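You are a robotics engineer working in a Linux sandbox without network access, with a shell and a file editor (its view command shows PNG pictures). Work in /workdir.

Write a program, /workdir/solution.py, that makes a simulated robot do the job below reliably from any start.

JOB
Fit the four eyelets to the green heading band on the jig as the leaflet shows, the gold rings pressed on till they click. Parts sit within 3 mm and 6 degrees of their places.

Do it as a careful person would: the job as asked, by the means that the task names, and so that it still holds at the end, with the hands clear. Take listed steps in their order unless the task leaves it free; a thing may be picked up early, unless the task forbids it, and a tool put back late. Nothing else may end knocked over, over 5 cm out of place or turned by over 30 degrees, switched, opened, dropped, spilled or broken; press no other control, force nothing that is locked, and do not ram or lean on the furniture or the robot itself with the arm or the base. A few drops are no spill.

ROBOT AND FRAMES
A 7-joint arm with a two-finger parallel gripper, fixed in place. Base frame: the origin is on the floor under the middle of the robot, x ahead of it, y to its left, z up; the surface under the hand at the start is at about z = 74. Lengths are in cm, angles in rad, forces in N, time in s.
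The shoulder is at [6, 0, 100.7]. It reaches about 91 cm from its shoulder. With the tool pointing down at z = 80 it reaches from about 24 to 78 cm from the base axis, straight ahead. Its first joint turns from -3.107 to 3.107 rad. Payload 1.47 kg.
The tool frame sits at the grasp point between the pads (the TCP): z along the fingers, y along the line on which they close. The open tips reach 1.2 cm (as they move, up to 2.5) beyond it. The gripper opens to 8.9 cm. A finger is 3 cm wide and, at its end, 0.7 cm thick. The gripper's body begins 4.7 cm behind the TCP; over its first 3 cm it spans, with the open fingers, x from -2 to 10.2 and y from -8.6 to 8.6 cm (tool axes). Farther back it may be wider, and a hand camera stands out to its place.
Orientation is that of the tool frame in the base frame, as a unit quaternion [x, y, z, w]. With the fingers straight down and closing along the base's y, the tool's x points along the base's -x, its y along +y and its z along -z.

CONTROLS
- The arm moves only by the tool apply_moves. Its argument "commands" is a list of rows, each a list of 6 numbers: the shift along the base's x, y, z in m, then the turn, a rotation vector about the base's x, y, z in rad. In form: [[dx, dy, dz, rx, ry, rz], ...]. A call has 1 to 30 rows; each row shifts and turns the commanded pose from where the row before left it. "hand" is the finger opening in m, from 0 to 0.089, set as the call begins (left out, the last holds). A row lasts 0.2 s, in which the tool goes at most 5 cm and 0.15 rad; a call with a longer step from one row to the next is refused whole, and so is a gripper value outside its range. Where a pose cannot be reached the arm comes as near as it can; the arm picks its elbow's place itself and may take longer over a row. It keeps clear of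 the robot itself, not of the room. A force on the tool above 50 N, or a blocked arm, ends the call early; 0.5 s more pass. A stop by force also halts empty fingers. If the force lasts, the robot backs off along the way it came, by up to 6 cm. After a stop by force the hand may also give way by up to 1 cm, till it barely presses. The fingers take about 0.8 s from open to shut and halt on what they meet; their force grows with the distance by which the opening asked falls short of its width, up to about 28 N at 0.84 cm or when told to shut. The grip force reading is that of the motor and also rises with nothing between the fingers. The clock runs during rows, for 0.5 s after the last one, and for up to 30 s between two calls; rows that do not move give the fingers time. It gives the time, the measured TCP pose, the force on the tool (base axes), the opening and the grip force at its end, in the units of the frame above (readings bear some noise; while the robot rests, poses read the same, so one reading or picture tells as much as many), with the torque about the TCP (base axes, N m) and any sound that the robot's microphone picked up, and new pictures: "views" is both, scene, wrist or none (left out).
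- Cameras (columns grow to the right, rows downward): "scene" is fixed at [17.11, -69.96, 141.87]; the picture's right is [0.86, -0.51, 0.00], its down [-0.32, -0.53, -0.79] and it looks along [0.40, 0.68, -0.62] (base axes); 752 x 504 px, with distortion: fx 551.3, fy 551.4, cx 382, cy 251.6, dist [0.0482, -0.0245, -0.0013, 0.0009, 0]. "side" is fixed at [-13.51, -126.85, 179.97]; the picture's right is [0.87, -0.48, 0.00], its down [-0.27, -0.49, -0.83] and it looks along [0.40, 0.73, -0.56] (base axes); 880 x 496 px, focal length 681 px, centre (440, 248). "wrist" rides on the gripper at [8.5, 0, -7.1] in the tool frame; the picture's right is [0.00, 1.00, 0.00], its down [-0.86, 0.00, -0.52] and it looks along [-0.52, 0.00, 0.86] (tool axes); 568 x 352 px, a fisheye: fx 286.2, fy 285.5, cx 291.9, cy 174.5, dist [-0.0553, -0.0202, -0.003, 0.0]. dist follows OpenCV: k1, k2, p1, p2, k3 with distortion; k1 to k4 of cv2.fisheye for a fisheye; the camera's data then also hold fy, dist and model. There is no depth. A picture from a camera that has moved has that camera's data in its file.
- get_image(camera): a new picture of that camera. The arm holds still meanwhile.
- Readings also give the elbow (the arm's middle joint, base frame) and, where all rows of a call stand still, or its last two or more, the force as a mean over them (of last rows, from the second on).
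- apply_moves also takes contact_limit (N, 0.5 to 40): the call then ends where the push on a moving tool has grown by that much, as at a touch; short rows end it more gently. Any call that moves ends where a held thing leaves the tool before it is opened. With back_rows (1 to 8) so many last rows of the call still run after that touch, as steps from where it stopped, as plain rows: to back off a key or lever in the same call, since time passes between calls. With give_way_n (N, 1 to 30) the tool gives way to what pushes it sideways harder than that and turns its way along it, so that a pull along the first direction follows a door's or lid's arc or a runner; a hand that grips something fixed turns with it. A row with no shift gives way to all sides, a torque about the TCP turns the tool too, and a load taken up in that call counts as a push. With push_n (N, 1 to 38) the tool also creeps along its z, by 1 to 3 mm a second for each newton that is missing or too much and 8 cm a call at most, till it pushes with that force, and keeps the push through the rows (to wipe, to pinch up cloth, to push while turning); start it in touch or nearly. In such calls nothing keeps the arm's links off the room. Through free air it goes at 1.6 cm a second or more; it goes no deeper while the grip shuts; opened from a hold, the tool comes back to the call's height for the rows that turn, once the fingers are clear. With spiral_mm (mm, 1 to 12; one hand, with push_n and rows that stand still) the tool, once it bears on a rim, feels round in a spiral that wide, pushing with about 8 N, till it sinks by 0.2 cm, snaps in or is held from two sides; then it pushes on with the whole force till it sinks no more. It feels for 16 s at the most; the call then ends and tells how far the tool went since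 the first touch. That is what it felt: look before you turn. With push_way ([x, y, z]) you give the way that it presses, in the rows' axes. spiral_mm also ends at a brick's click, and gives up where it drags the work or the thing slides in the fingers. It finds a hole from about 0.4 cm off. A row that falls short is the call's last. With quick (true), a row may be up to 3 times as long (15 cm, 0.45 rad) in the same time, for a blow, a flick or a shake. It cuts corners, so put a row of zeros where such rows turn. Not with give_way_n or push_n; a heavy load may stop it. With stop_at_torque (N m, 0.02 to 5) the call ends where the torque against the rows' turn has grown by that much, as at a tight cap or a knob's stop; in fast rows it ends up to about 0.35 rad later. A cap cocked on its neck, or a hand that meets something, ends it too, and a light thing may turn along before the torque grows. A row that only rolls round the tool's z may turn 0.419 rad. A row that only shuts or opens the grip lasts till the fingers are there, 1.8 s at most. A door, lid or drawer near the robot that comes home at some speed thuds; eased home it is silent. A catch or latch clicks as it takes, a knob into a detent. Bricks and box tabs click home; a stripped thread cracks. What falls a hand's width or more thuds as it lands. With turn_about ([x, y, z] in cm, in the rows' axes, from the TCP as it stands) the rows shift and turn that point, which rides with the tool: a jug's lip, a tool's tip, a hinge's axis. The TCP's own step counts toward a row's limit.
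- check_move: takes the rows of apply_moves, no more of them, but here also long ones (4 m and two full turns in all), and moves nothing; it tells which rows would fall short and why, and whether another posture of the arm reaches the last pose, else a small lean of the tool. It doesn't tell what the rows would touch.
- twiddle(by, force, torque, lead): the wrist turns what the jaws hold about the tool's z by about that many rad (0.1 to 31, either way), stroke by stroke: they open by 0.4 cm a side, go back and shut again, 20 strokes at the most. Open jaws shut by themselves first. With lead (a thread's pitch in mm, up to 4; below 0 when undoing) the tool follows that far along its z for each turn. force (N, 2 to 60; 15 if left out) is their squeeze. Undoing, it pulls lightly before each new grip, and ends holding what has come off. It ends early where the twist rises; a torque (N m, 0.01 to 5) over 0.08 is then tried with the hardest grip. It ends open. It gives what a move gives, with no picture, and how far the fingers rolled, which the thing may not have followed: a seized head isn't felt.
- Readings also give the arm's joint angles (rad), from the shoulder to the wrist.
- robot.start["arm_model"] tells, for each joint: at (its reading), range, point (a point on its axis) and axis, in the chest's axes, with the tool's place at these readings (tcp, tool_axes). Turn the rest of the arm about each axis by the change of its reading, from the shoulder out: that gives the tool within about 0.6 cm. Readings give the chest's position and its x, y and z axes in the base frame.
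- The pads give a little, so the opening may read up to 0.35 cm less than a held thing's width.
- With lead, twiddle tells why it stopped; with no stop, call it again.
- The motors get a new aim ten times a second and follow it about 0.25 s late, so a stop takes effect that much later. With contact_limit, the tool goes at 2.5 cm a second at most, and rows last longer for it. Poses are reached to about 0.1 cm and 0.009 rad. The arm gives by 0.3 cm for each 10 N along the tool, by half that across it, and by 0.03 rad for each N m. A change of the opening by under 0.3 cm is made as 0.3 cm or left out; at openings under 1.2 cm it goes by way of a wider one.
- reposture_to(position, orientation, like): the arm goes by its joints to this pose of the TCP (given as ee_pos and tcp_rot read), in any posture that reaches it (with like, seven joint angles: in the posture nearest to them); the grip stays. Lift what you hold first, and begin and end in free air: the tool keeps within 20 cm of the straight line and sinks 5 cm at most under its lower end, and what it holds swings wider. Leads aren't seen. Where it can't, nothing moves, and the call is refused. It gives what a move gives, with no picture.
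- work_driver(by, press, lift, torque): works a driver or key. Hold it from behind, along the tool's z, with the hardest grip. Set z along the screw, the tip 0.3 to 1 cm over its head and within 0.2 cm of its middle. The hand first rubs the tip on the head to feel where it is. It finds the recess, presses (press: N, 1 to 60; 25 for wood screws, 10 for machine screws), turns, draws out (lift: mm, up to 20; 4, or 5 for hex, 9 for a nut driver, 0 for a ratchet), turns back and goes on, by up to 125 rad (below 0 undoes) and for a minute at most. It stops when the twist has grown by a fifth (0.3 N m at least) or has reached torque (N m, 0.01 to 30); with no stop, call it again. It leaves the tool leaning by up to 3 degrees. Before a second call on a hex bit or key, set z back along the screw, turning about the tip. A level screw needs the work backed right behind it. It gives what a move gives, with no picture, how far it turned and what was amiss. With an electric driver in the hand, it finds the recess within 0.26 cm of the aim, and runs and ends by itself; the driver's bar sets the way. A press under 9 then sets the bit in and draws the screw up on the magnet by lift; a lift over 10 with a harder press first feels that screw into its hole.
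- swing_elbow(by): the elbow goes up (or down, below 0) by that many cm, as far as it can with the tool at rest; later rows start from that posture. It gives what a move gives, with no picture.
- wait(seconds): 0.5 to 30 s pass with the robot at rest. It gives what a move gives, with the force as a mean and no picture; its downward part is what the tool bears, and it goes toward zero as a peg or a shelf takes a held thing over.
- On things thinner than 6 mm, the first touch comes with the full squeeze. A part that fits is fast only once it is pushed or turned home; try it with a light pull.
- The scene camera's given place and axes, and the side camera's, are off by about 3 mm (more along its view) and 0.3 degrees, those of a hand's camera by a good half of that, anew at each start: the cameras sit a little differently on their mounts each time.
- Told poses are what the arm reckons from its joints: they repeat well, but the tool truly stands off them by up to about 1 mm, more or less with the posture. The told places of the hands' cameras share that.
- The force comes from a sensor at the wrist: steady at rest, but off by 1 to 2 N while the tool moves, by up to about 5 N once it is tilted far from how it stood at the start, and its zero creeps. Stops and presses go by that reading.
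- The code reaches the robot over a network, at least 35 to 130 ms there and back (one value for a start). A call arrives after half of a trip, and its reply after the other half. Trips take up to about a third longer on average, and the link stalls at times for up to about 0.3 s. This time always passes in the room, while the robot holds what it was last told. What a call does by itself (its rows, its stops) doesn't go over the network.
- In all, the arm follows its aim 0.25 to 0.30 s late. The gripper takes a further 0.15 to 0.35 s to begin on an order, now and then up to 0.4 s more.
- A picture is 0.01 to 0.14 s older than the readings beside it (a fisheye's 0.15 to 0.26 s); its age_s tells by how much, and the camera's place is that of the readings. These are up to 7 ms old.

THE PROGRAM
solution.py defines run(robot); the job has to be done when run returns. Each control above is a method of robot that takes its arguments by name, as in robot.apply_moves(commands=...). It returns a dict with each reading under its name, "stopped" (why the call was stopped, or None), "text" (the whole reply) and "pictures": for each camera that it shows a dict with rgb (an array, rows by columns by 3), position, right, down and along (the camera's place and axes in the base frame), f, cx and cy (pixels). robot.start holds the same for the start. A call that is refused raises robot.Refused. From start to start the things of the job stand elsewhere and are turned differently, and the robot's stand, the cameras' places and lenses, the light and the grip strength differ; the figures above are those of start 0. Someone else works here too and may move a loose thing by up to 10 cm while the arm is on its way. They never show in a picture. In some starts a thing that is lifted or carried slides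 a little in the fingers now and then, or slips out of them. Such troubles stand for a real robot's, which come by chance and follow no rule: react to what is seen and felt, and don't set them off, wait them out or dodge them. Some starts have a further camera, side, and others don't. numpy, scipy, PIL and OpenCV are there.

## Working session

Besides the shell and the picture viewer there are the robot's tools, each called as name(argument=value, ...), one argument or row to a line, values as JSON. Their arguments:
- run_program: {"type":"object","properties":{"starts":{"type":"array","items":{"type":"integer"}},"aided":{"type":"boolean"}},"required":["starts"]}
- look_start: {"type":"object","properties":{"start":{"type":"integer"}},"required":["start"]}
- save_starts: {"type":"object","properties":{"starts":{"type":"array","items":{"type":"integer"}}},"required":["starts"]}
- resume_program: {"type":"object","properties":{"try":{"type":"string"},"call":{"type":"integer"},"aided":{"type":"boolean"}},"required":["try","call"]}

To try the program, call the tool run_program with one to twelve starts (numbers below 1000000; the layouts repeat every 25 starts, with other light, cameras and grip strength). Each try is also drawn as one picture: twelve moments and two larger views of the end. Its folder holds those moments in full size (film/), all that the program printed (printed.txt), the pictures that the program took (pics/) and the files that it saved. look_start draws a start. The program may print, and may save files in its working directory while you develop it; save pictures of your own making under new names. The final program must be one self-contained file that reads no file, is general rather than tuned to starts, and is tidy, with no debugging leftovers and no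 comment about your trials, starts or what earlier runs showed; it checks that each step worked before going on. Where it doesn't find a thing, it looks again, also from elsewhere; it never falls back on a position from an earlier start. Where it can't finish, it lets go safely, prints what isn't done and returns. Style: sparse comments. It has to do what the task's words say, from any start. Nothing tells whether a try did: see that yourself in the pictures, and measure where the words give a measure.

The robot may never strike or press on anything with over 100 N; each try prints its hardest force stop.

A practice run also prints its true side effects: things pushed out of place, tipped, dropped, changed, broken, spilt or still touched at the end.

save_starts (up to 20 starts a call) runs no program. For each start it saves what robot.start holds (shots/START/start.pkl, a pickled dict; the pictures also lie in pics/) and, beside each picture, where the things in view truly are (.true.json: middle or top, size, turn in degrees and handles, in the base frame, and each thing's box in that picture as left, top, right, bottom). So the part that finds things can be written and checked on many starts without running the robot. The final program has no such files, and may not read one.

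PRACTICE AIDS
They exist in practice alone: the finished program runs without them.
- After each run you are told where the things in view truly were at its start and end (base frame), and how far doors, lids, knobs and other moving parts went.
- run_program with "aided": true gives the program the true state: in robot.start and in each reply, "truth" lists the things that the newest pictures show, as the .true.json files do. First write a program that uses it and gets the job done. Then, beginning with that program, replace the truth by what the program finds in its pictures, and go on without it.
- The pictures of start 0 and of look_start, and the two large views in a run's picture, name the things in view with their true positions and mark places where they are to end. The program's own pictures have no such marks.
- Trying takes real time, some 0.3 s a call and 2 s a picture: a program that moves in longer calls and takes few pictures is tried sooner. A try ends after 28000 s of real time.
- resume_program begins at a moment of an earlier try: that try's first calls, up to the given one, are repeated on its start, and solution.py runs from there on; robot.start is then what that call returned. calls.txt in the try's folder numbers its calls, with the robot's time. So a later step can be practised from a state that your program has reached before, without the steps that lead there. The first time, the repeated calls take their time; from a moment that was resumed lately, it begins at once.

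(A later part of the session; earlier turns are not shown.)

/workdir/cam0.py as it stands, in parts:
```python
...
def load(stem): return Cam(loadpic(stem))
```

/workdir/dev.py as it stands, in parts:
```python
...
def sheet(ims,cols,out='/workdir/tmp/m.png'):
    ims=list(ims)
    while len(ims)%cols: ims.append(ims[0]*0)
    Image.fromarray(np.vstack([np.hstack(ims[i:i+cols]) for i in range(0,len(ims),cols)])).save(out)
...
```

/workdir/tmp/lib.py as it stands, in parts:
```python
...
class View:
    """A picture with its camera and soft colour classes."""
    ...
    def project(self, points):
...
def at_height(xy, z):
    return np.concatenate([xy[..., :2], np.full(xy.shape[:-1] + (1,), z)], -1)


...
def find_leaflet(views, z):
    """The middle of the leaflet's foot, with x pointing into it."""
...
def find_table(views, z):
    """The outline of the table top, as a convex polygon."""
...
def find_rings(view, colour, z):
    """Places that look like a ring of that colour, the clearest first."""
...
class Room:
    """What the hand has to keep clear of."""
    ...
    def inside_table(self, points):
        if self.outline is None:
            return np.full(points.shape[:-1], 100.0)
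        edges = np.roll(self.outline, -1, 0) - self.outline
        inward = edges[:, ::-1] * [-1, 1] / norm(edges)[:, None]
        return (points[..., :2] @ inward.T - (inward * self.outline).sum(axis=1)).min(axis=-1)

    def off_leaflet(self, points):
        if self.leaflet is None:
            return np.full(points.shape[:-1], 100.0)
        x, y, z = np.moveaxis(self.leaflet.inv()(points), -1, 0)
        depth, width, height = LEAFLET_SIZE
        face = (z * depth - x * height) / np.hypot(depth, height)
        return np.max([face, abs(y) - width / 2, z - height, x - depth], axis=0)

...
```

```bash
cd /workdir && cat src/c_fit.py src/d_search.py
```

```text
# ---------------------------------------------------------------- outline fitting

def section(r0, r1, h0, h1):
    return [(r0, h0), (r1, h0), (r1, h1), (r0, h1)]


class Shape:
    """Convex (radius, height) sections spun about z and repeated along x."""

    def __init__(self, colour, sections, sides=("outer", "inner"), creases=(), stations=(0.0,)):
        self.colour, self.sides, self.creases, self.stations = colour, sides, creases, stations
        self.sections = [np.array(s, float) for s in sections]
        self.height = max(s[:, 1].max() for s in self.sections)

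    def contains(self, points):
        r, h = np.hypot(points[..., 0], points[..., 1]), points[..., 2]
        inside = np.zeros(r.shape, bool)
        for corners in self.sections:
            edges = np.roll(corners, -1, 0) - corners
            inside |= np.all([e[0] * (h - c[1]) >= e[1] * (r - c[0]) for c, e in zip(corners, edges)], axis=0)
        return inside

    def outline(self, eye):
        """Points of the edges seen from eye, their outward normals, and which lie on the silhouette."""
        angles = np.linspace(0, 2 * np.pi, 60, endpoint=False)
        radial = np.stack([np.cos(angles), np.sin(angles), 0 * angles], -1)
        found = []
        for station in self.stations:
            middle = np.array([station, 0, 0])
            local = eye - middle
            flat_eye = np.stack([radial @ local, np.full(len(radial), local[2])], -1)
            curves = [(radial * r + UP * h, -radial + 0.5 * UP, False) for r, h in self.creases]
            for corners in self.sections:
                rays = corners - flat_eye[:, None]
                bearing = np.arctan2(rays[..., 0], np.abs(rays[..., 1]))
                for side in self.sides:
                    sign = 1 if side == "outer" else -1
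                    pick = (sign * bearing).argmax(axis=1)
                    ray = rays[np.arange(len(rays)), pick]
                    ray *= sign * np.sign(local[2]) / norm(ray)[:, None]
                    curves.append((radial * corners[pick, :1] + UP * corners[pick, 1:],
                                   UP * ray[:, :1] - radial * ray[:, 1:], True))
            for points, normals, silhouette in curves:
                sight = (local - points) / norm(local - points)[:, None]
                steps = np.arange(-3.5 if silhouette else 0.1, 3.5, 0.1)[:, None, None]
                free = ~self.contains(points + 0.05 * normals + steps * sight).any(axis=0)
                found.append((points[free] + middle, normals[free], np.full(free.sum(), silhouette)))
        return [np.concatenate(column) for column in zip(*found)]


COLLAR = Shape("grey", [[(1.3, 0), (RING_R, 0), (RING_R, FLANGE_H), (BORE_R, FLANGE_H), (BORE_R, 0.06)],
                        [(BORE_R, FLANGE_H), (BARREL_R, FLANGE_H), (BARREL_R, 1.15), (1.45, COLLAR_H),
                         (BORE_R, COLLAR_H)]], creases=[(BORE_R, COLLAR_H)])
FLANGE = Shape("grey", COLLAR.sections, sides=("outer",))
GOLD = Shape("gold", [[(1.68, 0), (RING_R, 0), (RING_R, 0.46), (2.2, 0.63), (2.08, 0.755), (1.91, GOLD_H),
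                       (1.75, GOLD_H), (1.65, 0.77), (1.58, 0.7), (1.55, 0.6), (1.55, 0.13)]])
RIM = Shape("white", [section(BORE_R, BARREL_R, COLLAR_H - 0.02, COLLAR_H)], sides=("inner",))
PEG_SECTION = [(0, 0), (1.19, 0), (1.19, 0.72), (0.87, PEG_H), (0, PEG_H)]
PEG = Shape("dark", [PEG_SECTION], sides=("outer",))
JIG = Shape("dark", [PEG_SECTION], sides=("outer",), stations=STATIONS)
BAND = Shape("green", [section(1.64, 2.6, 0, BAND_SIZE[2])], sides=("inner",), stations=STATIONS)


def match_edges(shape, view, pose, reach):
    """Model points, picture normals, found edges and weights. Reach 0 asks for the finest search."""
    points, normals, silhouette = shape.outline(pose.inv()(view.pose.p))
    pixels = view.project(pose(points))
    middles = np.array(shape.stations)[np.abs(points[:, :1] - shape.stations).argmin(axis=1)]
    tangents = np.cross(UP, points - middles[:, None] * [1, 0, 0])
    across = (view.project(pose(points + 0.01 * tangents)) - pixels)[:, ::-1] * [1, -1]
    outward = view.project(pose(points + 0.01 * normals)) - pixels
    across *= (np.sign((across * outward).sum(axis=1)) / (norm(across) + 1e-9))[:, None]
    keep = (view.sample(view.clear, pixels) > 0.99) & (silhouette | (reach == 0))
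    points, pixels, across, silhouette = points[keep], pixels[keep], across[keep], silhouette[keep]

    offsets = np.arange(-(reach or 2) - 1, (reach or 2) + 1.1, 0.5)
    line = pixels[:, None] + offsets[:, None] * across[:, None]
    if reach:
        profile = view.sample(view.maps[shape.colour], line)
        slope = (profile[:, :-4] - profile[:, 4:]) / 0.4
    else:
        profile = np.stack([view.sample(view.rgb[..., c], line) for c in range(3)], -1)
        slope = norm(profile[:, :-4] - profile[:, 4:]) / 0.25
    clear = view.sample(view.clear, line) > 0.99
    slope = slope * (clear[:, :-4] & clear[:, 4:])
    offsets = offsets[2:-2]
    best = (slope * (1 - 0.3 * bool(reach) * (offsets / offsets[-1]) ** 2)).argmax(axis=1)
    inner, rows = np.clip(best, 1, len(offsets) - 2), np.arange(len(best))
    before, peak, after = (slope[rows, inner + k] for k in (-1, 0, 1))
    shift = offsets[inner] + np.clip(0.25 * (after - before) / (np.abs(2 * peak - before - after) + 1e-6), -0.3, 0.3)
    weight = ramp(peak, 0.15, 1.0) * (best == inner) * (before > 0) * (after > 0)
    return points, across, pixels + shift[:, None] * across, weight


@dataclass(eq=False)
class Fit:
    pose: Pose
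    values: np.ndarray
    quality: float


def fit_outline(shape, views, place, spread, reaches=(8, 5, 3, 3, 0, 0), start=None):
    """Adjust the values of place(values, view), each expected within its spread of 0, to the pictures."""
    spread = np.array(spread, float)
    values = np.zeros(len(spread)) if start is None else np.array(start, float)

    def misses(matches, trial):
        return np.concatenate([((view.project(place(trial, view)(points)) - edges) * across).sum(axis=1)
                               for view, (points, across, edges, _) in zip(views, matches)])

    for reach in reaches:
        matches = [match_edges(shape, view, place(values, view), reach) for view in views]
        strength = np.concatenate([m[3] for m in matches])
        miss = misses(matches, values)
        slopes = np.stack([misses(matches, values + d) - miss for d in np.diag(spread * 1e-3)], -1) * 1e3
        step, noise = np.zeros(len(spread)), max(1.0, reach)
        for width in (2.0, 1.0, 0.5, 0.4):
            weight = strength / (1 + ((miss + slopes @ step) / (width * noise)) ** 2) / noise ** 2
            step = -np.linalg.solve(slopes.T * weight @ slopes + np.eye(len(spread)),
                                    slopes.T * weight @ miss + values / spread)
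        values = values + step * spread
    matches = [match_edges(shape, view, place(values, view), 4) for view in views]
    hits = ramp(np.concatenate([m[3] for m in matches]), 0, 0.3) * ramp(np.abs(misses(matches, values)), 2.2, 0.8)
    return Fit(place(values, views[-1]), values, hits.sum() / max(len(hits), 25))


def fit_free(shape, views, guess, shift=(1, 1, 1), twist=(0.3, 0.3, 1e-4), **options):
    """Fit a pose near guess; shift and twist give the freedom along and about the base's axes."""
    def place(values, _):
        return Pose(turn(values[3:]) @ guess.R, guess.p + values[:3])
    return fit_outline(shape, views, place, [*shift, *twist], **options)


def fit_level(shape, views, guess, shift=1.0, rise=1e-3, spin=1e-4, **options):
    return fit_free(shape, views, guess, (shift, shift, rise), (1e-4, 1e-4, spin), **options)


def best_of(fits):
    return max(fits, key=lambda fit: fit.quality)


def calibrate(views, jig):
    """The jig's pose and the error of the hand camera's mount, from several views of the pegs."""
    def unpack(v):
        return level(jig.p + v[:3], jig.heading + v[3]), Pose(turn(v[7:]), v[4:7])

    def place(values, view):
        pose, mount = unpack(values)
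        return view.pose @ mount.inv() @ view.pose.inv() @ pose

    spread = [1, 1, 0.01, 0.05] + [0.3] * 3 + [0.005] * 3
    fit = fit_outline(JIG, views, place, spread, reaches=(12, 8, 5, 3, 0, 0))
    return (*unpack(fit.values), fit.quality)


# ---------------------------------------------------------------- searching the table

CELL = 0.4
GRID = lattice(np.arange(15, 112, CELL), np.arange(-90, 90, CELL))


def at_height(xy, z):
    return np.concatenate([xy[..., :2], np.full(xy.shape[:-1] + (1,), z)], -1)


def plan_view(views, colour, z):
    """A colour's map on the level z, as the mean over the views that show each place."""
    points = at_height(GRID, z)
    seen = sum(view.sees(points).astype(int) for view in views)
    return (sum(view.share(colour, points) for view in views) / np.maximum(seen, 1)).astype(np.float32)


def mean_over(image, mask):
    return cv2.filter2D(image, -1, (mask / mask.sum()).astype(np.float32), borderType=cv2.BORDER_CONSTANT)


def find_pattern(score_map, headings, z):
    """The level pose at which score_map(x, y), given a stencil in the thing's own axes, peaks."""
    stencil = lattice(*[np.arange(-66, 67) * CELL] * 2)
    best, pose = -np.inf, None
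    for heading in headings:
        score = score_map(*np.moveaxis(stencil @ turn(UP * heading)[:2, :2], -1, 0))
        if score.max() > best:
            best, pose = score.max(), level([*GRID.reshape(-1, 2)[score.argmax()], z], heading)
    return pose, best


def station_distance(x, y):
    return np.min([np.hypot(x - station, y) for station in STATIONS], axis=0)


def find_jig(views):
    z = TABLE_Z + JIG_SIZE[2]
    pegs, wood = (plan_view(views, colour, z + 0.5) for colour in ("peg", "wood"))

    def score_map(x, y):
        off = station_distance(x, y)
        return mean_over(pegs, off < 1.1) * mean_over(wood, (off > 2) & (abs(x) < 22) & (abs(y) < 3.5))

    pose, score = find_pattern(score_map, np.radians(np.arange(0, 180, 2)), z)
    return pose if score > 0.25 else None


def find_band(views, z):
    green = plan_view(views, "green", z)

    def score_map(x, y):
        off = station_distance(x, y)
        cloth = (off > 1.8) & (abs(x) < 19.8) & (abs(y) < 2.8)
        around = (abs(x) < 22) & (abs(y) < 5) & ((abs(x) > 20.4) | (abs(y) > 3.4))
        return mean_over(green, cloth) - mean_over(green, around) - 0.5 * mean_over(green, off < 1.4)

    pose, score = find_pattern(score_map, np.radians(np.arange(0, 180, 2)), z)
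    return pose if score > 0.45 else None


def find_leaflet(views, z):
    """The middle of the leaflet's foot, with x pointing into it."""
    white = plan_view(views, "white", z)

    def score_map(x, y):
        beyond = abs(y) - LEAFLET_SIZE[1] / 2
        behind, before = abs(x - 1.3) < 1, abs(x + 1.3) < 1
        return (mean_over(white, behind & (beyond < 0)) - mean_over(white, before & (beyond < 0))
                - 0.7 * mean_over(white, behind & (abs(beyond - 2.5) < 2)))

    pose, score = find_pattern(score_map, np.radians(np.arange(-50, 51, 2)), z)
    return pose if score > 0.5 else None


def find_table(views, z):
    """The outline of the table top, as a convex polygon."""
    red = np.max([plan_view([view], "table", z) for view in views], axis=0) > 0.8
    labels, count = ndimage.label(ndimage.binary_opening(red, iterations=3))
    if not count:
        return None
    top = GRID[labels == 1 + np.bincount(labels.ravel())[1:].argmax()]
    return cv2.convexHull(top.astype(np.float32))[:, 0].astype(float)


def find_rings(view, colour, z):
    """Places that look like a ring of that colour, the clearest first."""
    radius = norm(lattice(*[np.arange(-11, 12) * CELL] * 2))
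    image = plan_view([view], colour, z)
    score = mean_over(image, abs(radius - 1.8) < 0.45) - mean_over(image, abs(radius - 3.6) < 0.5)
    peaks = (score == ndimage.maximum_filter(score, 13)) & (score > 0.3)
    return at_height(GRID[peaks], z)[np.argsort(-score[peaks])]


class Room:
    """What the hand has to keep clear of."""

    def __init__(self):
        self.table_z, self.outline, self.leaflet, self.jig = TABLE_Z, None, None, None

    def inside_table(self, points):
        if self.outline is None:
            return np.full(points.shape[:-1], 100.0)
        edges = np.roll(self.outline, -1, 0) - self.outline
        inward = edges[:, ::-1] * [-1, 1] / norm(edges)[:, None]
        return (points[..., :2] @ inward.T - (inward * self.outline).sum(axis=1)).min(axis=-1)

    def off_leaflet(self, points):
        if self.leaflet is None:
            return np.full(points.shape[:-1], 100.0)
        x, y, z = np.moveaxis(self.leaflet.inv()(points), -1, 0)
        depth, width, height = LEAFLET_SIZE
        face = (z * depth - x * height) / np.hypot(depth, height)
        return np.max([face, abs(y) - width / 2, z - height, x - depth], axis=0)

    def clearance(self, points):
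        """The least distance to the leaflet and to the walls, which may stand just past the table."""
        return min(self.off_leaflet(points).min(), self.inside_table(points).min() + 2)

    def heights(self, points, views, covers):
        """The height of what lies under each point; covers blank out the part to be gripped."""
        total, count = np.zeros(points.shape[:-1]), np.zeros(points.shape[:-1])
        for view, cover in zip(views, covers):
            layers = []
            for colour, height in (("green", REST_H + 0.6), ("gold", 1.7), ("white", 1.4), ("wood", SLAT_H)):
                pixels = view.project(at_height(points, self.table_z + height))
                shown = view.sample(view.clear * cover, pixels)
                layers.append(height * shown * ramp(view.sample(view.maps[colour], pixels), 0.3, 0.7))
            total, count = total + np.max(layers, axis=0), count + shown
        heights = self.table_z + total / np.maximum(count, 1)
        x, y, _ = np.moveaxis(self.jig.inv()(points), -1, 0)
        board = (abs(x) < JIG_SIZE[0] / 2) & (abs(y) < JIG_SIZE[1] / 2)
        return np.maximum(heights, board * (self.jig.p[2] + PEG_H * (station_distance(x, y) < BORE_R)))
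```

```bash
cd /workdir && cat src/e_arm.py
```

```text
# ---------------------------------------------------------------- the arm

class Mishap(Exception):
    """A step went wrong and may be tried again."""


class Unfinished(Exception):
    """The job can't be finished."""


def mirrored(points):
    return np.vstack([points, points * [1, -1, 1]])


def finger_points(width, opening, margin=0.0):
    """The lower ends of the fingers, swept from the opening to the width."""
    tip = tip_reach(width)
    return mirrored(np.vstack([
        box_points((-1.5 - margin, width / 2, tip), (1.5 + margin, opening / 2 + 0.7 + margin, tip), 0.45),
        box_points((-1.5, width / 2, tip - 3), (1.5, opening / 2 + 1.4, tip - 1.5), 1.5)]))


def body_points(opening):
    """The links, the camera and the wrist."""
    return np.vstack([box_points((-2, -opening / 2 - 4.2, -7.7), (2, opening / 2 + 4.2, -3), 4),
                      box_points((2, -2.5, -11), (11.5, 2.5, -4.7), 4),
                      box_points((-6, -6, -28), (6, 6, -9), 6)])


class Arm:
    STILL = [0.0] * 6

    def __init__(self, robot):
        self.robot, self.reply, self.sounds = robot, robot.start, ""
        self.aim = self.tool
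        model = robot.start["arm_model"]
        joints = np.array(model["point"], float)
        self.shoulder = robot.start["chest position"] + joints[1] @ np.array(robot.start["chest axes"])
        self.span = norm(joints[3] - joints[1]) + norm(joints[5] - joints[3])
        hand = model["tcp"] - joints[5]
        self.hand_length = abs(hand @ model["axis"][6])
        self.wrist_offset = np.sqrt(max(hand @ hand - self.hand_length ** 2, 0))

    @property
    def tool(self):
        return tool_pose(self.reply)

    @property
    def opening(self):
        return self.reply["grip_width"]

    def bearing(self, point):
        return np.arctan2(point[1] - self.shoulder[1], point[0] - self.shoulder[0])

    def spin(self, tool):
        """The tool's turn about its own axis, 0 with the camera facing away from the shoulder."""
        upright = Pose(aligning(tool.axis, -UP) @ tool.R, tool.p)
        return wrap(upright.heading - self.bearing(tool.p))

    def spare_reach(self, tool):
        way = tool([0, 0, -self.hand_length]) - self.shoulder
        along = way @ tool.axis
        return self.span - np.hypot(along, norm(way - along * tool.axis) - self.wrist_offset)

    def between(self, start, goal, step):
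        """Poses from start to goal, turning the way that keeps the last joint in its range."""
        first = self.spin(start)
        if abs(first) > 2.5:
            first = wrap(first + self.reply["joint angles"][6]) - self.reply["joint angles"][6]
        headings = np.array([first + self.bearing(start.p), self.spin(goal) + self.bearing(goal.p)])
        angle = abs(headings[1] - headings[0]) + 1.5 * norm(goal.axis - start.axis)
        count = int(max(norm(goal.p - start.p) / step, angle / 0.13)) + 1
        poses = []
        for t in np.arange(1, count + 1) / count:
            axes = aligning(-UP, (1 - t) * start.axis + t * goal.axis) @ tool_axes(headings @ [1 - t, t])
            poses.append(Pose(axes, (1 - t) * start.p + t * goal.p))
        return poses

    def send(self, rows, opening=None, **options):
        if opening is not None:
            options["hand"] = opening / 100
        self.reply = self.robot.apply_moves(commands=rows, **options)
        self.sounds += " " + str(self.reply.get("heard", ""))
        return self.reply["stopped"]

    def move(self, *goals, step=4.0, **options):
        """Go through the goals; gives the reason for an early stop, if there was one."""
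        poses = [self.aim]
        for goal in goals:
            poses += self.between(poses[-1], goal, step) + [goal]
        rows = [[*map(float, (b.p - a.p) / 100), *map(float, rotvec(b.R @ a.R.T))] for a, b in zip(poses, poses[1:])]
        stopped = None
        while rows and not stopped:
            stopped, rows = self.send(rows[:30], **options), rows[30:]
        # Rows count from the commanded pose, which the readings give only roughly: average them.
        shift, twist = self.tool.p - poses[-1].p, rotvec(self.tool.R @ poses[-1].R.T)
        share = 1.0 if stopped or norm(shift) > 0.3 or norm(twist) > 0.03 else 0.5
        self.aim = Pose(turn(share * twist) @ poses[-1].R, poses[-1].p + share * shift)
        return stopped

    def go(self, *goals, **options):
        stopped = self.move(*goals, **options)
        if not stopped and norm(self.tool.p - goals[-1].p) > 0.3:
            stopped = self.move(goals[-1])
        if stopped or norm(self.tool.p - goals[-1].p) > 0.6:
            raise Mishap(stopped or "a pose was out of reach")

    def settle(self, goal):
        for _ in range(3):
            self.go(goal, step=1.5)
            if norm((self.tool.p - goal.p)[:2]) < 0.06 and norm(rotvec(self.tool.R @ goal.R.T)) < 0.007:
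                break

    def feel(self, goal, force=4.0, step=0.15):
        """Go towards the goal till something is touched."""
        return self.move(goal, step=step, contact_limit=force)

    def set_opening(self, opening):
        self.send([self.STILL] * 2, opening)

    def press(self, force, rows=6, **options):
        self.send([self.STILL] * rows, push_n=force, push_way=[0, 0, -1], **options)
        self.aim = self.tool

    def ease_off(self):
        for _ in range(3):
            if self.reply["wrist_force"][2] < 4:
                break
            self.press(1, give_way_n=1.5)
```

```bash
cd /workdir && sed -n 1,330p src/f_job.py
```

```text
# ---------------------------------------------------------------- the job

@dataclass(eq=False)
class Part:
    name: str
    shape: Shape
    colour: str      # by which it is spotted from afar
    width: float     # where it is gripped
    squeeze: float   # the opening asked for to grip it
    depth: float     # the height of the finger tips over its underside
    reaches: tuple   # the edge searches that suit it where it lies

    @property
    def opening(self):
        return self.width + 1.3


COLLAR_RING = Part("collar ring", COLLAR, "white", 2 * BARREL_R, 0.0, FLANGE_H + 0.1, (10, 6, 3, 3, 0, 0))
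GOLD_RING = Part("gold ring", GOLD, "gold", 2 * RING_R, 0.0, -0.1, (10, 6, 3, 2, 2))
HEADING_BAND = Part("heading band", BAND, "green", BAND_SIZE[1], BAND_SIZE[1] - 0.45, -0.5, (14, 10, 6, 3, 2, 2))

TRAVEL_H = 5.0
BAND_TOP = FLANGE_H + BAND_SIZE[2]
UPSIDE_DOWN = turn([np.pi, 0, 0])


def grip_pose(frame, width, depth, lean=0.0):
    """The tool's pose on a part; a leaning tool grips with the lower corners of its pads."""
    ahead = np.clip(lean / 0.4, -1, 1) * max(1.5 * np.cos(lean) - 0.45, 0)
    axes = tool_axes(0, lean)
    tip = np.array([ahead, 0, depth + 1.5 * abs(np.sin(lean))])
    return frame @ Pose(axes, tip - axes[:, 2] * tip_reach(width))


class Job:
    def __init__(self, robot):
        self.robot, self.arm, self.room = robot, Arm(robot), Room()
        self.gains = white_balance(robot.start["pictures"]["wrist"]["rgb"])
        self.fixed_cameras = [name for name in robot.start["pictures"] if name != "wrist"]
        self.mount = None
        self.held = self.hold = None
        self.collars, self.band_laid, self.clicked = set(), False, set()

    # ---- looking and travelling

    def look(self, camera="wrist"):
        picture = self.robot.get_image(camera=camera)["pictures"][camera]
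        return View(picture, self.gains, self.mount, self.arm.reply) if camera == "wrist" else View(picture)

    def seat(self, station, height=0.0):
        return self.room.jig([station, 0, height])

    def hand_points(self, opening):
        return np.vstack([body_points(opening), finger_points(opening, opening)])

    def is_free(self, tool, opening):
        body = tool(body_points(opening))
        return (self.arm.spare_reach(tool) > 0.8 and abs(self.arm.spin(tool)) < 2.3
                and body[:, 2].min() > self.room.table_z + 2.5
                and self.room.clearance(tool(self.hand_points(opening))) > 0.3)

    def travel(self, goal, opening=None):
        """Go up, across and down to the goal, round the leaflet if it is in the way."""
        arm = self.arm
        hand = self.hand_points(max(arm.opening, opening or 0))

        def raised(tool):
            return tool.shifted(UP * max(0, self.room.table_z + TRAVEL_H - tool(hand)[:, 2].min()))

        def drawn_in(tool, by):
            out = (tool.p - arm.shoulder) * [1, 1, 0]
            return tool.shifted(-out / norm(out) * np.clip(norm(out) - 40, 0, by))

        def clearance(route):
            poses = [pose for a, b in zip(route, route[1:]) for pose in arm.between(a, b, 2.0)]
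            return min(self.room.clearance(pose(hand)) for pose in poses)

        start, end = raised(arm.aim), raised(goal)
        if start.p[2] > arm.aim.p[2] + 0.1:
            arm.go(start, step=2.0)
        routes = [[start, end]] + [[start, drawn_in(start, by), drawn_in(end, by), end] for by in (10, 20, 35)]
        enough = min(3.0, *(self.room.clearance(pose(hand)) - 0.1 for pose in (start, end)))
        route = max(routes, key=lambda r: min(clearance(r), enough))
        arm.go(*route[1:], goal, step=3.0 if self.held else 4.5, opening=opening)

    def look_at(self, point, height, heading=None, opening=FULL_OPEN):
        """A picture with the finger tips that high over the point."""
        spins = (0, 0.4, -0.4, 0.8, -0.8, 1.4, -1.4) if heading is None else (heading - self.arm.bearing(point),)
        for back in (0, 4, 9):
            for spin in spins:
                for lean in (0, 0.3, 0.55, 0.8):
                    frame = level(point + UP * height, self.arm.bearing(point) + spin) @ level([-back, 0, 0])
                    tool = grip_pose(frame, 0, 0, lean)
                    if self.is_free(tool, opening) and self.arm.spare_reach(tool) > 2:
                        self.travel(tool, opening)
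                        return self.look()
        raise Mishap("a place could not be looked at")

    def overview(self, bearing, distance=52.0):
        place = self.arm.shoulder + turn(UP * bearing) @ [distance, 0, 0]
        self.travel(Pose(tool_axes(bearing, 0.7), at_height(place, self.room.table_z + 30)), FULL_OPEN)
        return self.look()

    def views_around(self):
        """Pictures from ever more places."""
        yield self.look()
        for distance in (52.0, 36.0):
            for bearing in (0.0, 0.6, -0.6):
                yield from map(self.look, self.fixed_cameras)
                yield self.overview(bearing, distance)

    # ---- getting to know the table

    def survey(self):
        room = self.room
        views = [self.look()] + [self.overview(bearing) for bearing in (-0.4, 0.6, 0.0)]
        fixed = [self.look(name) for name in self.fixed_cameras]
        room.outline = find_table(views + fixed, room.table_z)
        room.leaflet = find_leaflet(views[1:], room.table_z) or find_leaflet(fixed, room.table_z)
        room.jig = next(filter(None, (find_jig([view]) for view in self.views_around())), None)
        if room.jig is None:
            raise Mishap("the jig was not found")
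        self.touch_jig()
        self.mount = None
        views = [self.look_at(self.seat(station), height, heading) for heading, station, height in
                 ((1.5, 0, 11), (1.5, 10, 5), (0, 10, 5), (0, 0, 12), (0, -10, 5), (-1.5, -10, 5), (-1.5, 0, 11))]
        jig, mount, quality = calibrate(views, room.jig)
        if quality < 0.6:
            raise Mishap("the jig's pegs could not be measured")
        room.jig, self.mount = jig, mount
        return True

    def touch_jig(self):
        room = self.room
        tool = grip_pose(level(room.jig.p), 0, 0)
        self.travel(tool.shifted(UP * 3), opening=0)
        if not (self.arm.feel(tool.shifted(UP * 0.6), 3, 0.4) or self.arm.feel(tool.shifted(-UP * 1.5), 2.5, 0.08)):
            raise Mishap("the jig was not felt")
        room.jig = room.jig.shifted(UP * (self.arm.tool.p[2] - tool.p[2]))
        room.table_z = room.jig.p[2] - JIG_SIZE[2]

    # ---- taking a part

    def loose_rings(self, part, view):
        done = self.collars if part is COLLAR_RING else self.clicked
        return [spot for spot in find_rings(view, part.colour, self.room.table_z + 1.2)
                if self.room.inside_table(spot) > 1.5 and self.room.off_leaflet(spot) > 0
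                and all(norm(np.cross(self.seat(station, 0.8) - spot, view.pose.p - spot))
                        > 1.5 * norm(view.pose.p - spot) for station in done)]

    def measure_ring(self, part, views, spot):
        """The pose of the ring that the last view shows nearest to the spot."""
        spots = [s for s in self.loose_rings(part, views[-1]) if norm((s - spot)[:2]) < 14]
        if not spots:
            return None
        spot = min(spots, key=lambda s: norm(s - spot))
        sight = views[-1].pose.p - spot
        stances = [np.eye(3), UPSIDE_DOWN] + [turn(turn(UP * a) @ [0.45, 0, 0]) for a in np.arange(6) * np.pi / 3]
        guesses = [Pose(R, spot + sight / sight[2] * rise - R[:, 2] * 0.45) for rise in (-0.4, 1.2) for R in stances]
        fit = best_of(fit_free(part.shape, views[-1:], guess, reaches=part.reaches) for guess in guesses)
        if len(views) > 1:
            joint = best_of(fit_free(part.shape, views, g, reaches=part.reaches) for g in [fit.pose] + guesses)
            if joint.quality > fit.quality - 0.2:
                fit = joint
            else:
                del views[:-1]
        if fit.pose.tilt < 0.08:
            fit = fit_level(part.shape, views, level(fit.pose.p), rise=1.0, reaches=part.reaches)
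        return fit.pose if fit.quality > 0.4 else None

    def plan_grip(self, part, frames, leans, views):
        """Of the part's equivalent frames, the one that is best to grip, and the tool's pose for it."""
        arm, room = self.arm, self.room
        extent = BAND_SIZE if part is HEADING_BAND else None
        covers = []
        for view in views:
            edge = (box_points((-extent[0] / 2, -extent[1] / 2, 0), (extent[0] / 2, extent[1] / 2, extent[2]), 0.5)
                    if extent else part.shape.outline(frames[0].inv()(view.pose.p))[0])
            cover = np.ones_like(view.clear)
            for piece in np.array_split(view.project(frames[0](edge)), 8 if extent else 1):
                cv2.fillConvexPoly(cover, cv2.convexHull(piece.astype(np.int32)), 0)
            covers.append(cv2.erode(cover, np.ones((9, 9))))
        depths = [part.depth] + [0.08] * (part.depth < 0)
        plans = [(frame, grip_pose(frame, part.width, depth, lean), abs(lean) + 2 * (depth != part.depth))
                 for frame in frames for lean in leans for depth in depths]
        plans = [p for p in plans if arm.spare_reach(p[1]) > 0.8 and abs(arm.spin(p[1])) < 2.3]
        if plans:
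            costs = np.array([cost + 0.1 * arm.spin(tool) ** 2 + 0.3 * norm(rotvec(tool.R @ arm.tool.R.T))
                              + 0.2 * max(0, 3 - arm.spare_reach(tool)) for _, tool, cost in plans])
            for margin, weight in ((0.1, 8.0), (0.7, 1.0)):
                tips = np.array([tool(finger_points(part.width, part.opening, margin)) for _, tool, _ in plans])
                costs += weight * np.maximum(room.heights(tips, views, covers) - tips[..., 2], 0).max(axis=1)
            hand = self.hand_points(part.opening)
            costs += [0.5 * max(0, 2.5 - room.clearance(tool(hand))) for _, tool, _ in plans]
            for index in np.argsort(costs):
                frame, tool, _ = plans[index]
                if self.is_free(tool, part.opening) and self.is_free(tool.shifted(frame.axis * 3.5), part.opening):
                    return frame, tool
        raise Mishap(f"a {part.name} lies where it can't be gripped")

    def ring_frames(self, part, pose):
        if pose.axis[2] < 0:
            pose = pose @ Pose(UPSIDE_DOWN, UP * part.shape.height)
        headings = self.arm.bearing(pose.p) + np.radians(np.arange(-130, 131, 10))
        return [Pose(aligning(UP, pose.axis) @ turn(UP * heading), pose.p) for heading in headings]

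    def approach_ring(self, part, spot):
        """Hover over the ring near the spot till a fresh picture confirms the grip."""
        views, above = [self.look_at(spot, 8.0)], None
        for _ in range(6):
            pose = self.measure_ring(part, views, spot)
            if pose is None:
                return None
            frame, tool = self.plan_grip(part, self.ring_frames(part, pose), np.arange(-3, 12) / 10, views)
            hover, above, spot = above, tool.shifted(frame.axis * 3.5), pose.p
            if hover and len(views) > 1 and norm(above.p - hover.p) < 1 and norm(above.R - hover.R).max() < 0.3:
                return pose, frame, tool
            self.travel(above, part.opening)
            views = views[-2:] + [self.look()]
        return None

    def take_ring(self, part):
        tried, trouble = [], f"no loose {part.name} was found"
        for view in self.views_around():
            for spot in sorted(self.loose_rings(part, view), key=lambda s: norm(s - self.arm.tool.p)):
                if sum(norm(spot - other) < 3 for other in tried) >= 2:
                    continue
                tried.append(spot)
                try:
                    found = self.approach_ring(part, spot)
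                except Mishap as mishap:
                    found, trouble = None, str(mishap)
                if found:
                    pose, frame, tool = found
                    self.grip(part, frame, tool)
                    return pose
        raise Mishap(trouble)

    def grip(self, part, frame, tool):
        arm = self.arm
        arm.settle(tool.shifted(frame.axis * 1.8))
        if arm.feel(tool, 3.0, 0.2):
            if norm(arm.tool.p - tool.p) > 0.35 - min(0, (part.depth + 0.1)):
                raise Mishap(f"the fingers met something beside a {part.name}")
            arm.go(arm.tool.shifted(UP * (tip_reach(part.width) - tip_reach(part.opening) + 0.05)))
        arm.set_opening(part.squeeze)
        if abs(arm.opening - part.width) > 0.4:
            arm.set_opening(part.opening)
            raise Mishap(f"the grip on a {part.name} failed")
        self.held, hold = part, arm.tool.inv() @ frame
        self.hold = Pose(hold.R, hold.p * [1, 0, 1])
        self.check_hold(resting=True)
        arm.go(arm.aim.shifted(UP * 1.5), step=0.5)

    def check_hold(self, resting=False):
        """Measure how the part sits between the fingers."""
        part, hold, tool = self.held, self.hold, self.arm.tool
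        if self.arm.opening < part.width - 0.35:
            raise Mishap(f"a {part.name} slipped out of the fingers")
        view = self.look()

        def fit(sink, start=(0, 0)):
            def place(values, _):
                return tool @ Pose(turn([0, values[3], values[4]]) @ hold.R, hold.p + values[:3])
            return fit_outline(part.shape, [view], place, [0.6, 0.1, sink, 0.3, 0.01],
                               start=[start[0], 0, 0, start[1], 0])

        # Depth shows poorly, so it is left free only once the part is seen to have shifted.
        best = fit(1e-3)
        if not resting and (abs(best.values[0]) > 0.12 or abs(best.values[3]) > 0.05 or best.quality < 0.45):
            best = best_of(fit(0.4, (x, pitch)) for x in (0, -0.5, 0.5) for pitch in (0, -0.3, 0.3))
        if best.quality > 0.3:
            self.hold = tool.inv() @ best.pose
        elif not resting:
            raise Mishap(f"a {part.name} could not be made out between the fingers")
        return view, norm(self.hold.p - hold.p) + 2 * norm(rotvec(self.hold.R @ hold.R.T))

    # ---- putting a part down

    def carrying(self, pose):
        """The tool's pose that brings the held part to this pose."""
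        return pose @ self.hold.inv()

    def height_over(self, target):
        return (self.arm.tool @ self.hold).p[2] - target.p[2]

    def release(self):
        part, self.held = self.held, None
        self.arm.ease_off()
        self.arm.set_opening(part.opening)

    def bring_over(self, target, height, marker=None):
        """Carry the part to just over the target, checking its hold and, by the marker, the target."""
        for _ in range(3):
            hover = target.shifted(UP * 3.3)
            if marker:
                eye = self.carrying(hover)([8.5, 0, -7]) - hover.p
                hover = hover.shifted(-target.R[:, 0] * (4.8 - 3.3 * (eye @ target.R[:, 0]) / eye[2]))
            self.travel(self.carrying(hover))
            view, change = self.check_hold()
            if change < 0.4:
                break
        if marker:
            seen = fit_level(marker, [view], level(at_height(target.p, self.room.jig.p[2])), 0.2, reaches=(5, 3, 0, 0))
            if seen.quality > 0.6 and norm(seen.values[:2]) < 0.3:
                target = target.shifted(seen.values[:3])
        self.arm.settle(self.carrying(target.shifted(UP * height)))
        return target

    def lower_onto(self, target, entry, enough, marker=None):
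        """Lower the part over what stands entry high on the target, till it is less than enough above it."""
        arm = self.arm
        for _ in range(3):
            exact = self.bring_over(target, entry + 0.45, marker)
            arm.feel(self.carrying(exact.shifted(-UP * 0.3)))
            for options in (dict(give_way_n=1.5), dict(spiral_mm=5)):
                if self.height_over(target) > enough and arm.opening > self.held.width - 0.35:
                    arm.press(7, **options)
            if self.height_over(target) < max(enough, entry - 0.35):
                return
            arm.ease_off()
        raise Mishap(f"a {self.held.name} would not go on")

    def ring_target(self, station, height=0.0):
        point = self.seat(station, height)
        for spin in (0, 0.5, -0.5, 1, -1, 1.6, -1.6):
            target = level(point, self.arm.bearing(point) + spin)
            if self.is_free(self.carrying(target), self.held.opening):
                return target
        raise Mishap(f"a {self.held.name} sits too far askew in the fingers")
```

```bash
cd /workdir && sed -n '331,$p' src/f_job.py
```

```text
    def let_go(self):
        """Set down whatever is still held, and lift the hand clear."""
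        arm = self.arm
        if self.held and arm.opening > self.held.width - 0.35:
            if arm.reply["wrist_force"][2] < 3:
                arm.feel(arm.aim.shifted(-UP * (self.height_over(level(UP * self.room.table_z)) + 0.5)), step=0.3)
            self.release()
        self.held = None
        arm.move(arm.aim.shifted(UP * np.clip(self.room.table_z + 10 - arm.aim.p[2], 0, 6)), step=1.5)

    # ---- the leaflet's steps

    def collar_sits(self, view, station):
        fits = [fit_level(shape, [view], level(self.seat(station)), reaches=(6, 3, 0, 0)) for shape in (FLANGE, RIM)]
        return all(fit.quality > 0.5 and norm(fit.values[:2]) < 0.22 for fit in fits)

    def fit_collar(self):
        """Step 2, for one collar ring; true once all four are seen on their pegs."""
        free = [station for station in STATIONS if station not in self.collars]
        if not free:
            self.collars = self.stations_where(self.collar_sits)
            return len(self.collars) == len(STATIONS)
        pose = self.take_ring(COLLAR_RING)
        station = min(free, key=lambda s: min(norm(self.seat(s) - pose.p), 6))
        self.lower_onto(self.ring_target(station), PEG_H, 0.25, PEG)
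        self.release()
        if self.collar_sits(self.look_at(self.seat(station), 5.0), station):
            self.collars.add(station)
        return False

    def stations_where(self, test):
        found = set()
        for pair in (STATIONS[2:], STATIONS[:2]):
            view = self.look_at(self.seat(np.mean(pair)), 9.0)
            found |= {station for station in pair if test(view, station)}
        return found

    def band_sits(self, view, station):
        rim = fit_level(RIM, [view], level(self.seat(station)), reaches=(6, 3, 0, 0))
        around = self.seat(station, BAND_TOP) + 2.5 * np.array([turn(UP * a)[0] for a in np.arange(24) * np.pi / 12])
        return rim.quality > 0.7 and norm(rim.values[:2]) < 0.25 and np.mean(view.share("green", around) > 0.5) > 0.85

    def take_band(self):
        part, z = HEADING_BAND, self.room.table_z + REST_H + BAND_SIZE[2]
        guess = next(filter(None, (find_band([view], z) for view in self.views_around())), None)
        views = [self.look_at(guess.p, 15.0, wrap(guess.heading + np.pi / 2, np.pi))] if guess else []
        guess = guess and find_band(views, z)
        if guess is None:
            raise Mishap("the heading band was not found")
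        pose = guess.shifted(-UP * BAND_SIZE[2])
        for height in (7.0, 3.5, None):
            fit = fit_free(BAND, views, pose, twist=(0.1, 0.1, 0.1), reaches=part.reaches)
            if fit.quality < 0.55 or fit_level(BAND, views[-1:], fit.pose, 0.05, reaches=(2,)).quality < 0.4:
                raise Mishap("the heading band could not be measured")
            pose = fit.pose
            frames = [pose @ level([x, 0, 0], heading) for heading in (0, np.pi) for x in (0,)]
            frame, tool = self.plan_grip(part, frames, [0.0], views)
            if height:
                self.travel(tool.shifted(frame.axis * height), part.opening)
                views.append(self.look())
        self.grip(part, frame, tool)

    def lay_band(self):
        """Step 3; true once all four collars are seen to stand through the band."""
        self.take_band()
        jig = self.room.jig
        heading = (self.arm.tool @ self.hold).heading
        heading += wrap(jig.heading - heading, np.pi)
        self.lower_onto(level(self.seat(0, FLANGE_H), heading), COLLAR_H - FLANGE_H, 0.35)
        self.release()
        self.band_laid = len(self.stations_where(self.band_sits)) == len(STATIONS)
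        return self.band_laid

    def gold_sits(self, view, station):
        fit = fit_level(GOLD, [view], level(self.seat(station, BAND_TOP)), reaches=(6, 3, 2, 2))
        return fit.quality > 0.35 and norm(fit.values[:2]) < 0.3

    def press_home(self, frame):
        """Press the ring that lies on its collar till it clicks: gripped by its edge, else from above."""
        arm = self.arm
        arm.sounds = ""
        for width, depth in ((GOLD_RING.width, 0.35), (2 * BARREL_R + 0.1, GOLD_H + 0.5)):
            tool = grip_pose(frame, width, depth)
            if width == GOLD_RING.width:
                arm.settle(tool)
                arm.set_opening(0)
            else:
                arm.go(tool.shifted(UP * 0.5), step=1.0)
                arm.set_opening(width)
                arm.feel(tool.shifted(-UP))
            for force in (15, 24, 32, 38):
                arm.press(force, 8, give_way_n=2)
                if "snap" in arm.sounds or "click" in arm.sounds:
                    break
            arm.ease_off()
            if width == GOLD_RING.width:
                arm.set_opening(GOLD_RING.opening)
            if "snap" in arm.sounds or "click" in arm.sounds:
                return True
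        return False

    def fit_gold_ring(self):
        """Step 4, for one gold ring; true once all four have clicked and are seen in place."""
        free = [station for station in STATIONS[::-1] if station not in self.clicked]
        if not free:
            self.clicked &= self.stations_where(self.gold_sits)
            return len(self.clicked) == len(STATIONS)
        pose = self.take_ring(GOLD_RING)
        station = min(free, key=lambda s: min(norm(self.seat(s) - pose.p), 6))
        target = self.ring_target(station, BAND_TOP)
        self.lower_onto(target, COLLAR_H - BAND_TOP, 0.27, RIM)
        self.release()
        if self.press_home(level(at_height((self.arm.tool @ self.hold).p, target.p[2]), target.heading)):
            self.clicked.add(station)
        self.let_go()
        return False

    # ---- the whole

    def repeat(self, step, tries):
        trouble = "its result could not be confirmed"
        for _ in range(tries):
            try:
                if step():
                    return
            except (Mishap, self.robot.Refused) as mishap:
                trouble = str(mishap)
                self.let_go()
        raise Unfinished(trouble)

    def missing(self):
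        count = len(STATIONS)
        return (f"{count - len(self.collars)} collar rings are not on their pegs, "
                f"the band is {'on' if self.band_laid else 'not on'} the jig, "
                f"{count - len(self.clicked)} gold rings are not pressed home")

    def withdraw(self):
        self.let_go()
        self.arm.move(self.arm.aim.shifted(UP * 6), opening=FULL_OPEN)


def run(robot):
    job = Job(robot)
    try:
        job.repeat(job.survey, 3)
        job.repeat(job.fit_collar, 20)
        job.repeat(job.lay_band, 8)
        job.repeat(job.fit_gold_ring, 20)
        print("All four eyelets are fitted and have clicked.")
    except Unfinished as trouble:
        print(f"Not done: {job.missing()} ({trouble}).")
    job.withdraw()
```

View /workdir/start0/pics/000_scene.png

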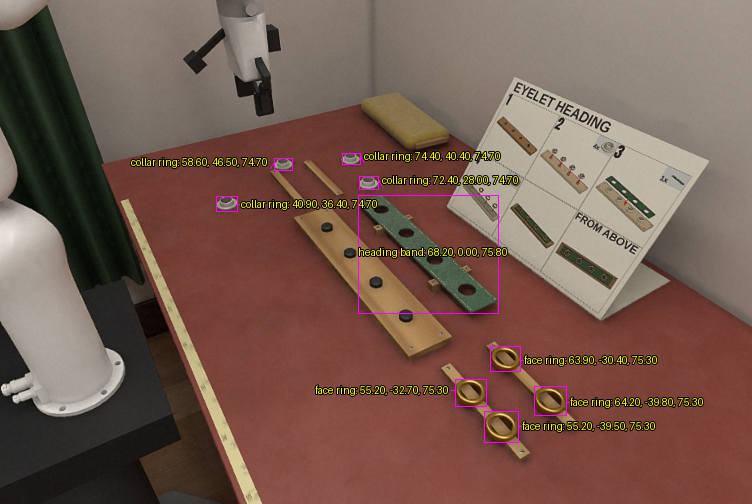

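```bash
cd /workdir && ls shots/0 shots/0/pics tmp | head -80; cat shots/0/pics/*scene*.true.json | head -60; cat cam0.py mont.py
```

```text
shots/0:
pics
start.pkl

shots/0/pics:
000_scene.json
000_scene.png
000_scene.true.json
000_side.json
000_side.png
000_side.true.json
000_wrist.json
000_wrist.png
000_wrist.true.json

tmp:
a.py
dims.py
leaf.png
lib.py
m.png
mount0.pkl
{"time_s": 0.0, "things": [{"name": "collar ring", "centre": [72.4, 28.0, 74.7], "size": [4.5, 4.5, 1.4], "yaw": -176.0, "tilt": 0, "foot_top_z": [74.0, 75.4], "box": [359, 176, 378, 189]}, {"name": "collar ring", "centre": [40.9, 36.4, 74.7], "size": [4.5, 4.5, 1.4], "yaw": 6.0, "tilt": 0, "foot_top_z": [74.0, 75.4], "box": [216, 196, 237, 211]}, {"name": "collar ring", "centre": [58.6, 46.5, 74.7], "size": [4.5, 4.5, 1.4], "yaw": 36.0, "tilt": 0, "foot_top_z": [74.0, 75.4], "box": [274, 158, 292, 170]}, {"name": "collar ring", "centre": [74.4, 40.4, 74.7], "size": [4.5, 4.5, 1.4], "yaw": 58.0, "tilt": 0, "foot_top_z": [74.0, 75.4], "box": [342, 153, 360, 164]}, {"name": "heading band", "centre": [68.2, 0.0, 75.8], "size": [40.0, 6.0, 0.4], "yaw": -90.0, "tilt": 0, "foot_top_z": [75.6, 75.9], "box": [358, 195, 498, 313]}, {"name": "face ring", "centre": [55.2, -32.7, 75.3], "size": [4.5, 4.5, 0.8], "yaw": -80.0, "tilt": 0, "foot_top_z": [74.9, 75.7], "box": [455, 379, 486, 406]}, {"name": "face ring", "centre": [55.2, -39.5, 75.3], "size": [4.5, 4.5, 0.8], "yaw": -90.0, "tilt": 0, "foot_top_z": [74.9, 75.7], "box": [484, 411, 518, 442]}, {"name": "face ring", "centre": [63.9, -30.4, 75.3], "size": [4.5, 4.5, 0.8], "yaw": -94.0, "tilt": 0, "foot_top_z": [74.9, 75.7], "box": [490, 346, 520, 371]}, {"name": "face ring", "centre": [64.2, -39.8, 75.3], "size": [4.5, 4.5, 0.8], "yaw": -90.0, "tilt": 0, "foot_top_z":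 [74.9, 75.7], "box": [534, 386, 566, 415]}]}import numpy as np, cv2, json
from PIL import Image
class Cam:
    def __init__(s, pic):
        s.rgb = np.asarray(pic['rgb']); s.o = np.array(pic['position'], float)
        A = np.array([pic['right'], pic['down'], pic['along']], float)
        u,_,vt = np.linalg.svd(A); s.A = u@vt
        s.f = np.array([pic['f'], pic.get('fy', pic['f'])]); s.c = np.array([pic['cx'], pic['cy']])
        s.k = np.array(pic.get('dist', np.zeros(5)), float); s.fish = pic.get('model') == 'fisheye'
    def px(s, P):
        q = (np.asarray(P, float) - s.o) @ s.A.T; k = s.k
        if s.fish:
            r = np.hypot(q[...,0], q[...,1]) + 1e-12; t = np.arctan2(r, q[...,2]); t2 = t*t
            d = q[...,:2] * (t*(1+t2*(k[0]+t2*(k[1]+t2*(k[2]+t2*k[3]))))/r)[...,None]
        else:
            x, y = q[...,0]/q[...,2], q[...,1]/q[...,2]; r2 = x*x+y*y; g = 1+r2*(k[0]+r2*(k[1]+r2*k[4]))
            d = np.stack([x*g+2*k[2]*x*y+k[3]*(r2+2*x*x), y*g+k[2]*(r2+2*y*y)+2*k[3]*x*y], -1)
        return d*s.f + s.c
    def ortho(s, x0,x1,y0,y1,z,res):
        X,Y = np.meshgrid(np.arange(x0,x1,res), np.arange(y0,y1,res), indexing='ij')
        uv = s.px(np.stack([X,Y,np.full_like(X,z)],-1)).astype(np.float32)
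        return cv2.remap(s.rgb, uv[...,0], uv[...,1], cv2.INTER_CUBIC)
def loadpic(stem):
    d = json.load(open(stem+'.json')); d['rgb'] = np.array(Image.open(stem+'.png').convert('RGB')); return d
def load(stem): return Cam(loadpic(stem))
import sys
from PIL import Image, ImageDraw
out, cols, sc = sys.argv[1], int(sys.argv[2]), float(sys.argv[3])
fs = sys.argv[4:]
ims=[Image.open(f).convert('RGB') for f in fs]
ims=[i.resize((int(i.width*sc),int(i.height*sc)),Image.LANCZOS) for i in ims]
w=max(i.width for i in ims); h=max(i.height for i in ims)
W=Image.new('RGB',(w*cols,h*((len(ims)+cols-1)//cols)))
for k,i in enumerate(ims):
    ImageDraw.Draw(i).text((3,3),fs[k][-34:],fill=(255,255,0))
    W.paste(i,(w*(k%cols),h*(k//cols)))
W.save(out)
```

```bash
cd /workdir && cat > tmp/t1.py <<'E'
import sys; sys.path.insert(0,'/workdir')
from dev import *
ims=[]
for s in [0,1,3,7,9,26,33,36,58]:
    st=pickle.load(open(f'shots/{s}/start.pkl','rb'))
    V={k:View(p) for k,p in st['pictures'].items()}
    room=Room(); fx=[v for k,v in V.items() if k!='wrist']
    room.outline=find_table(list(V.values()),74); room.leaflet=find_leaflet(fx,74)
    for k,v in V.items():
        if k=='wrist': continue
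        sp=[p for p in find_rings(v,'white',75.2) if room.inside_table(p)>1.5 and room.off_leaflet(p)>0]
        im=np.array(st['pictures'][k]['rgb']).copy()
        for p in sp: cv2.circle(im,tuple(v.project(p).astype(int).tolist()),12,(0,255,255),2)
        cv2.polylines(im,[v.project(at_height(room.outline,74)).astype(np.int32)],True,(255,255,0))
        ims.append(cv2.resize(im,(500,330))); print(s,k,len(sp))
sheet(ims[:12],3)
E
python3 tmp/t1.py
```

```text
0 scene 8
0 side 9
1 scene 10
1 side 14
3 scene 8
3 side 10
7 scene 20
7 side 17
9 scene 11
9 side 8
26 scene 10
26 side 14
33 scene 9
33 side 9
36 scene 9
36 side 8
58 scene 8
58 side 11
```

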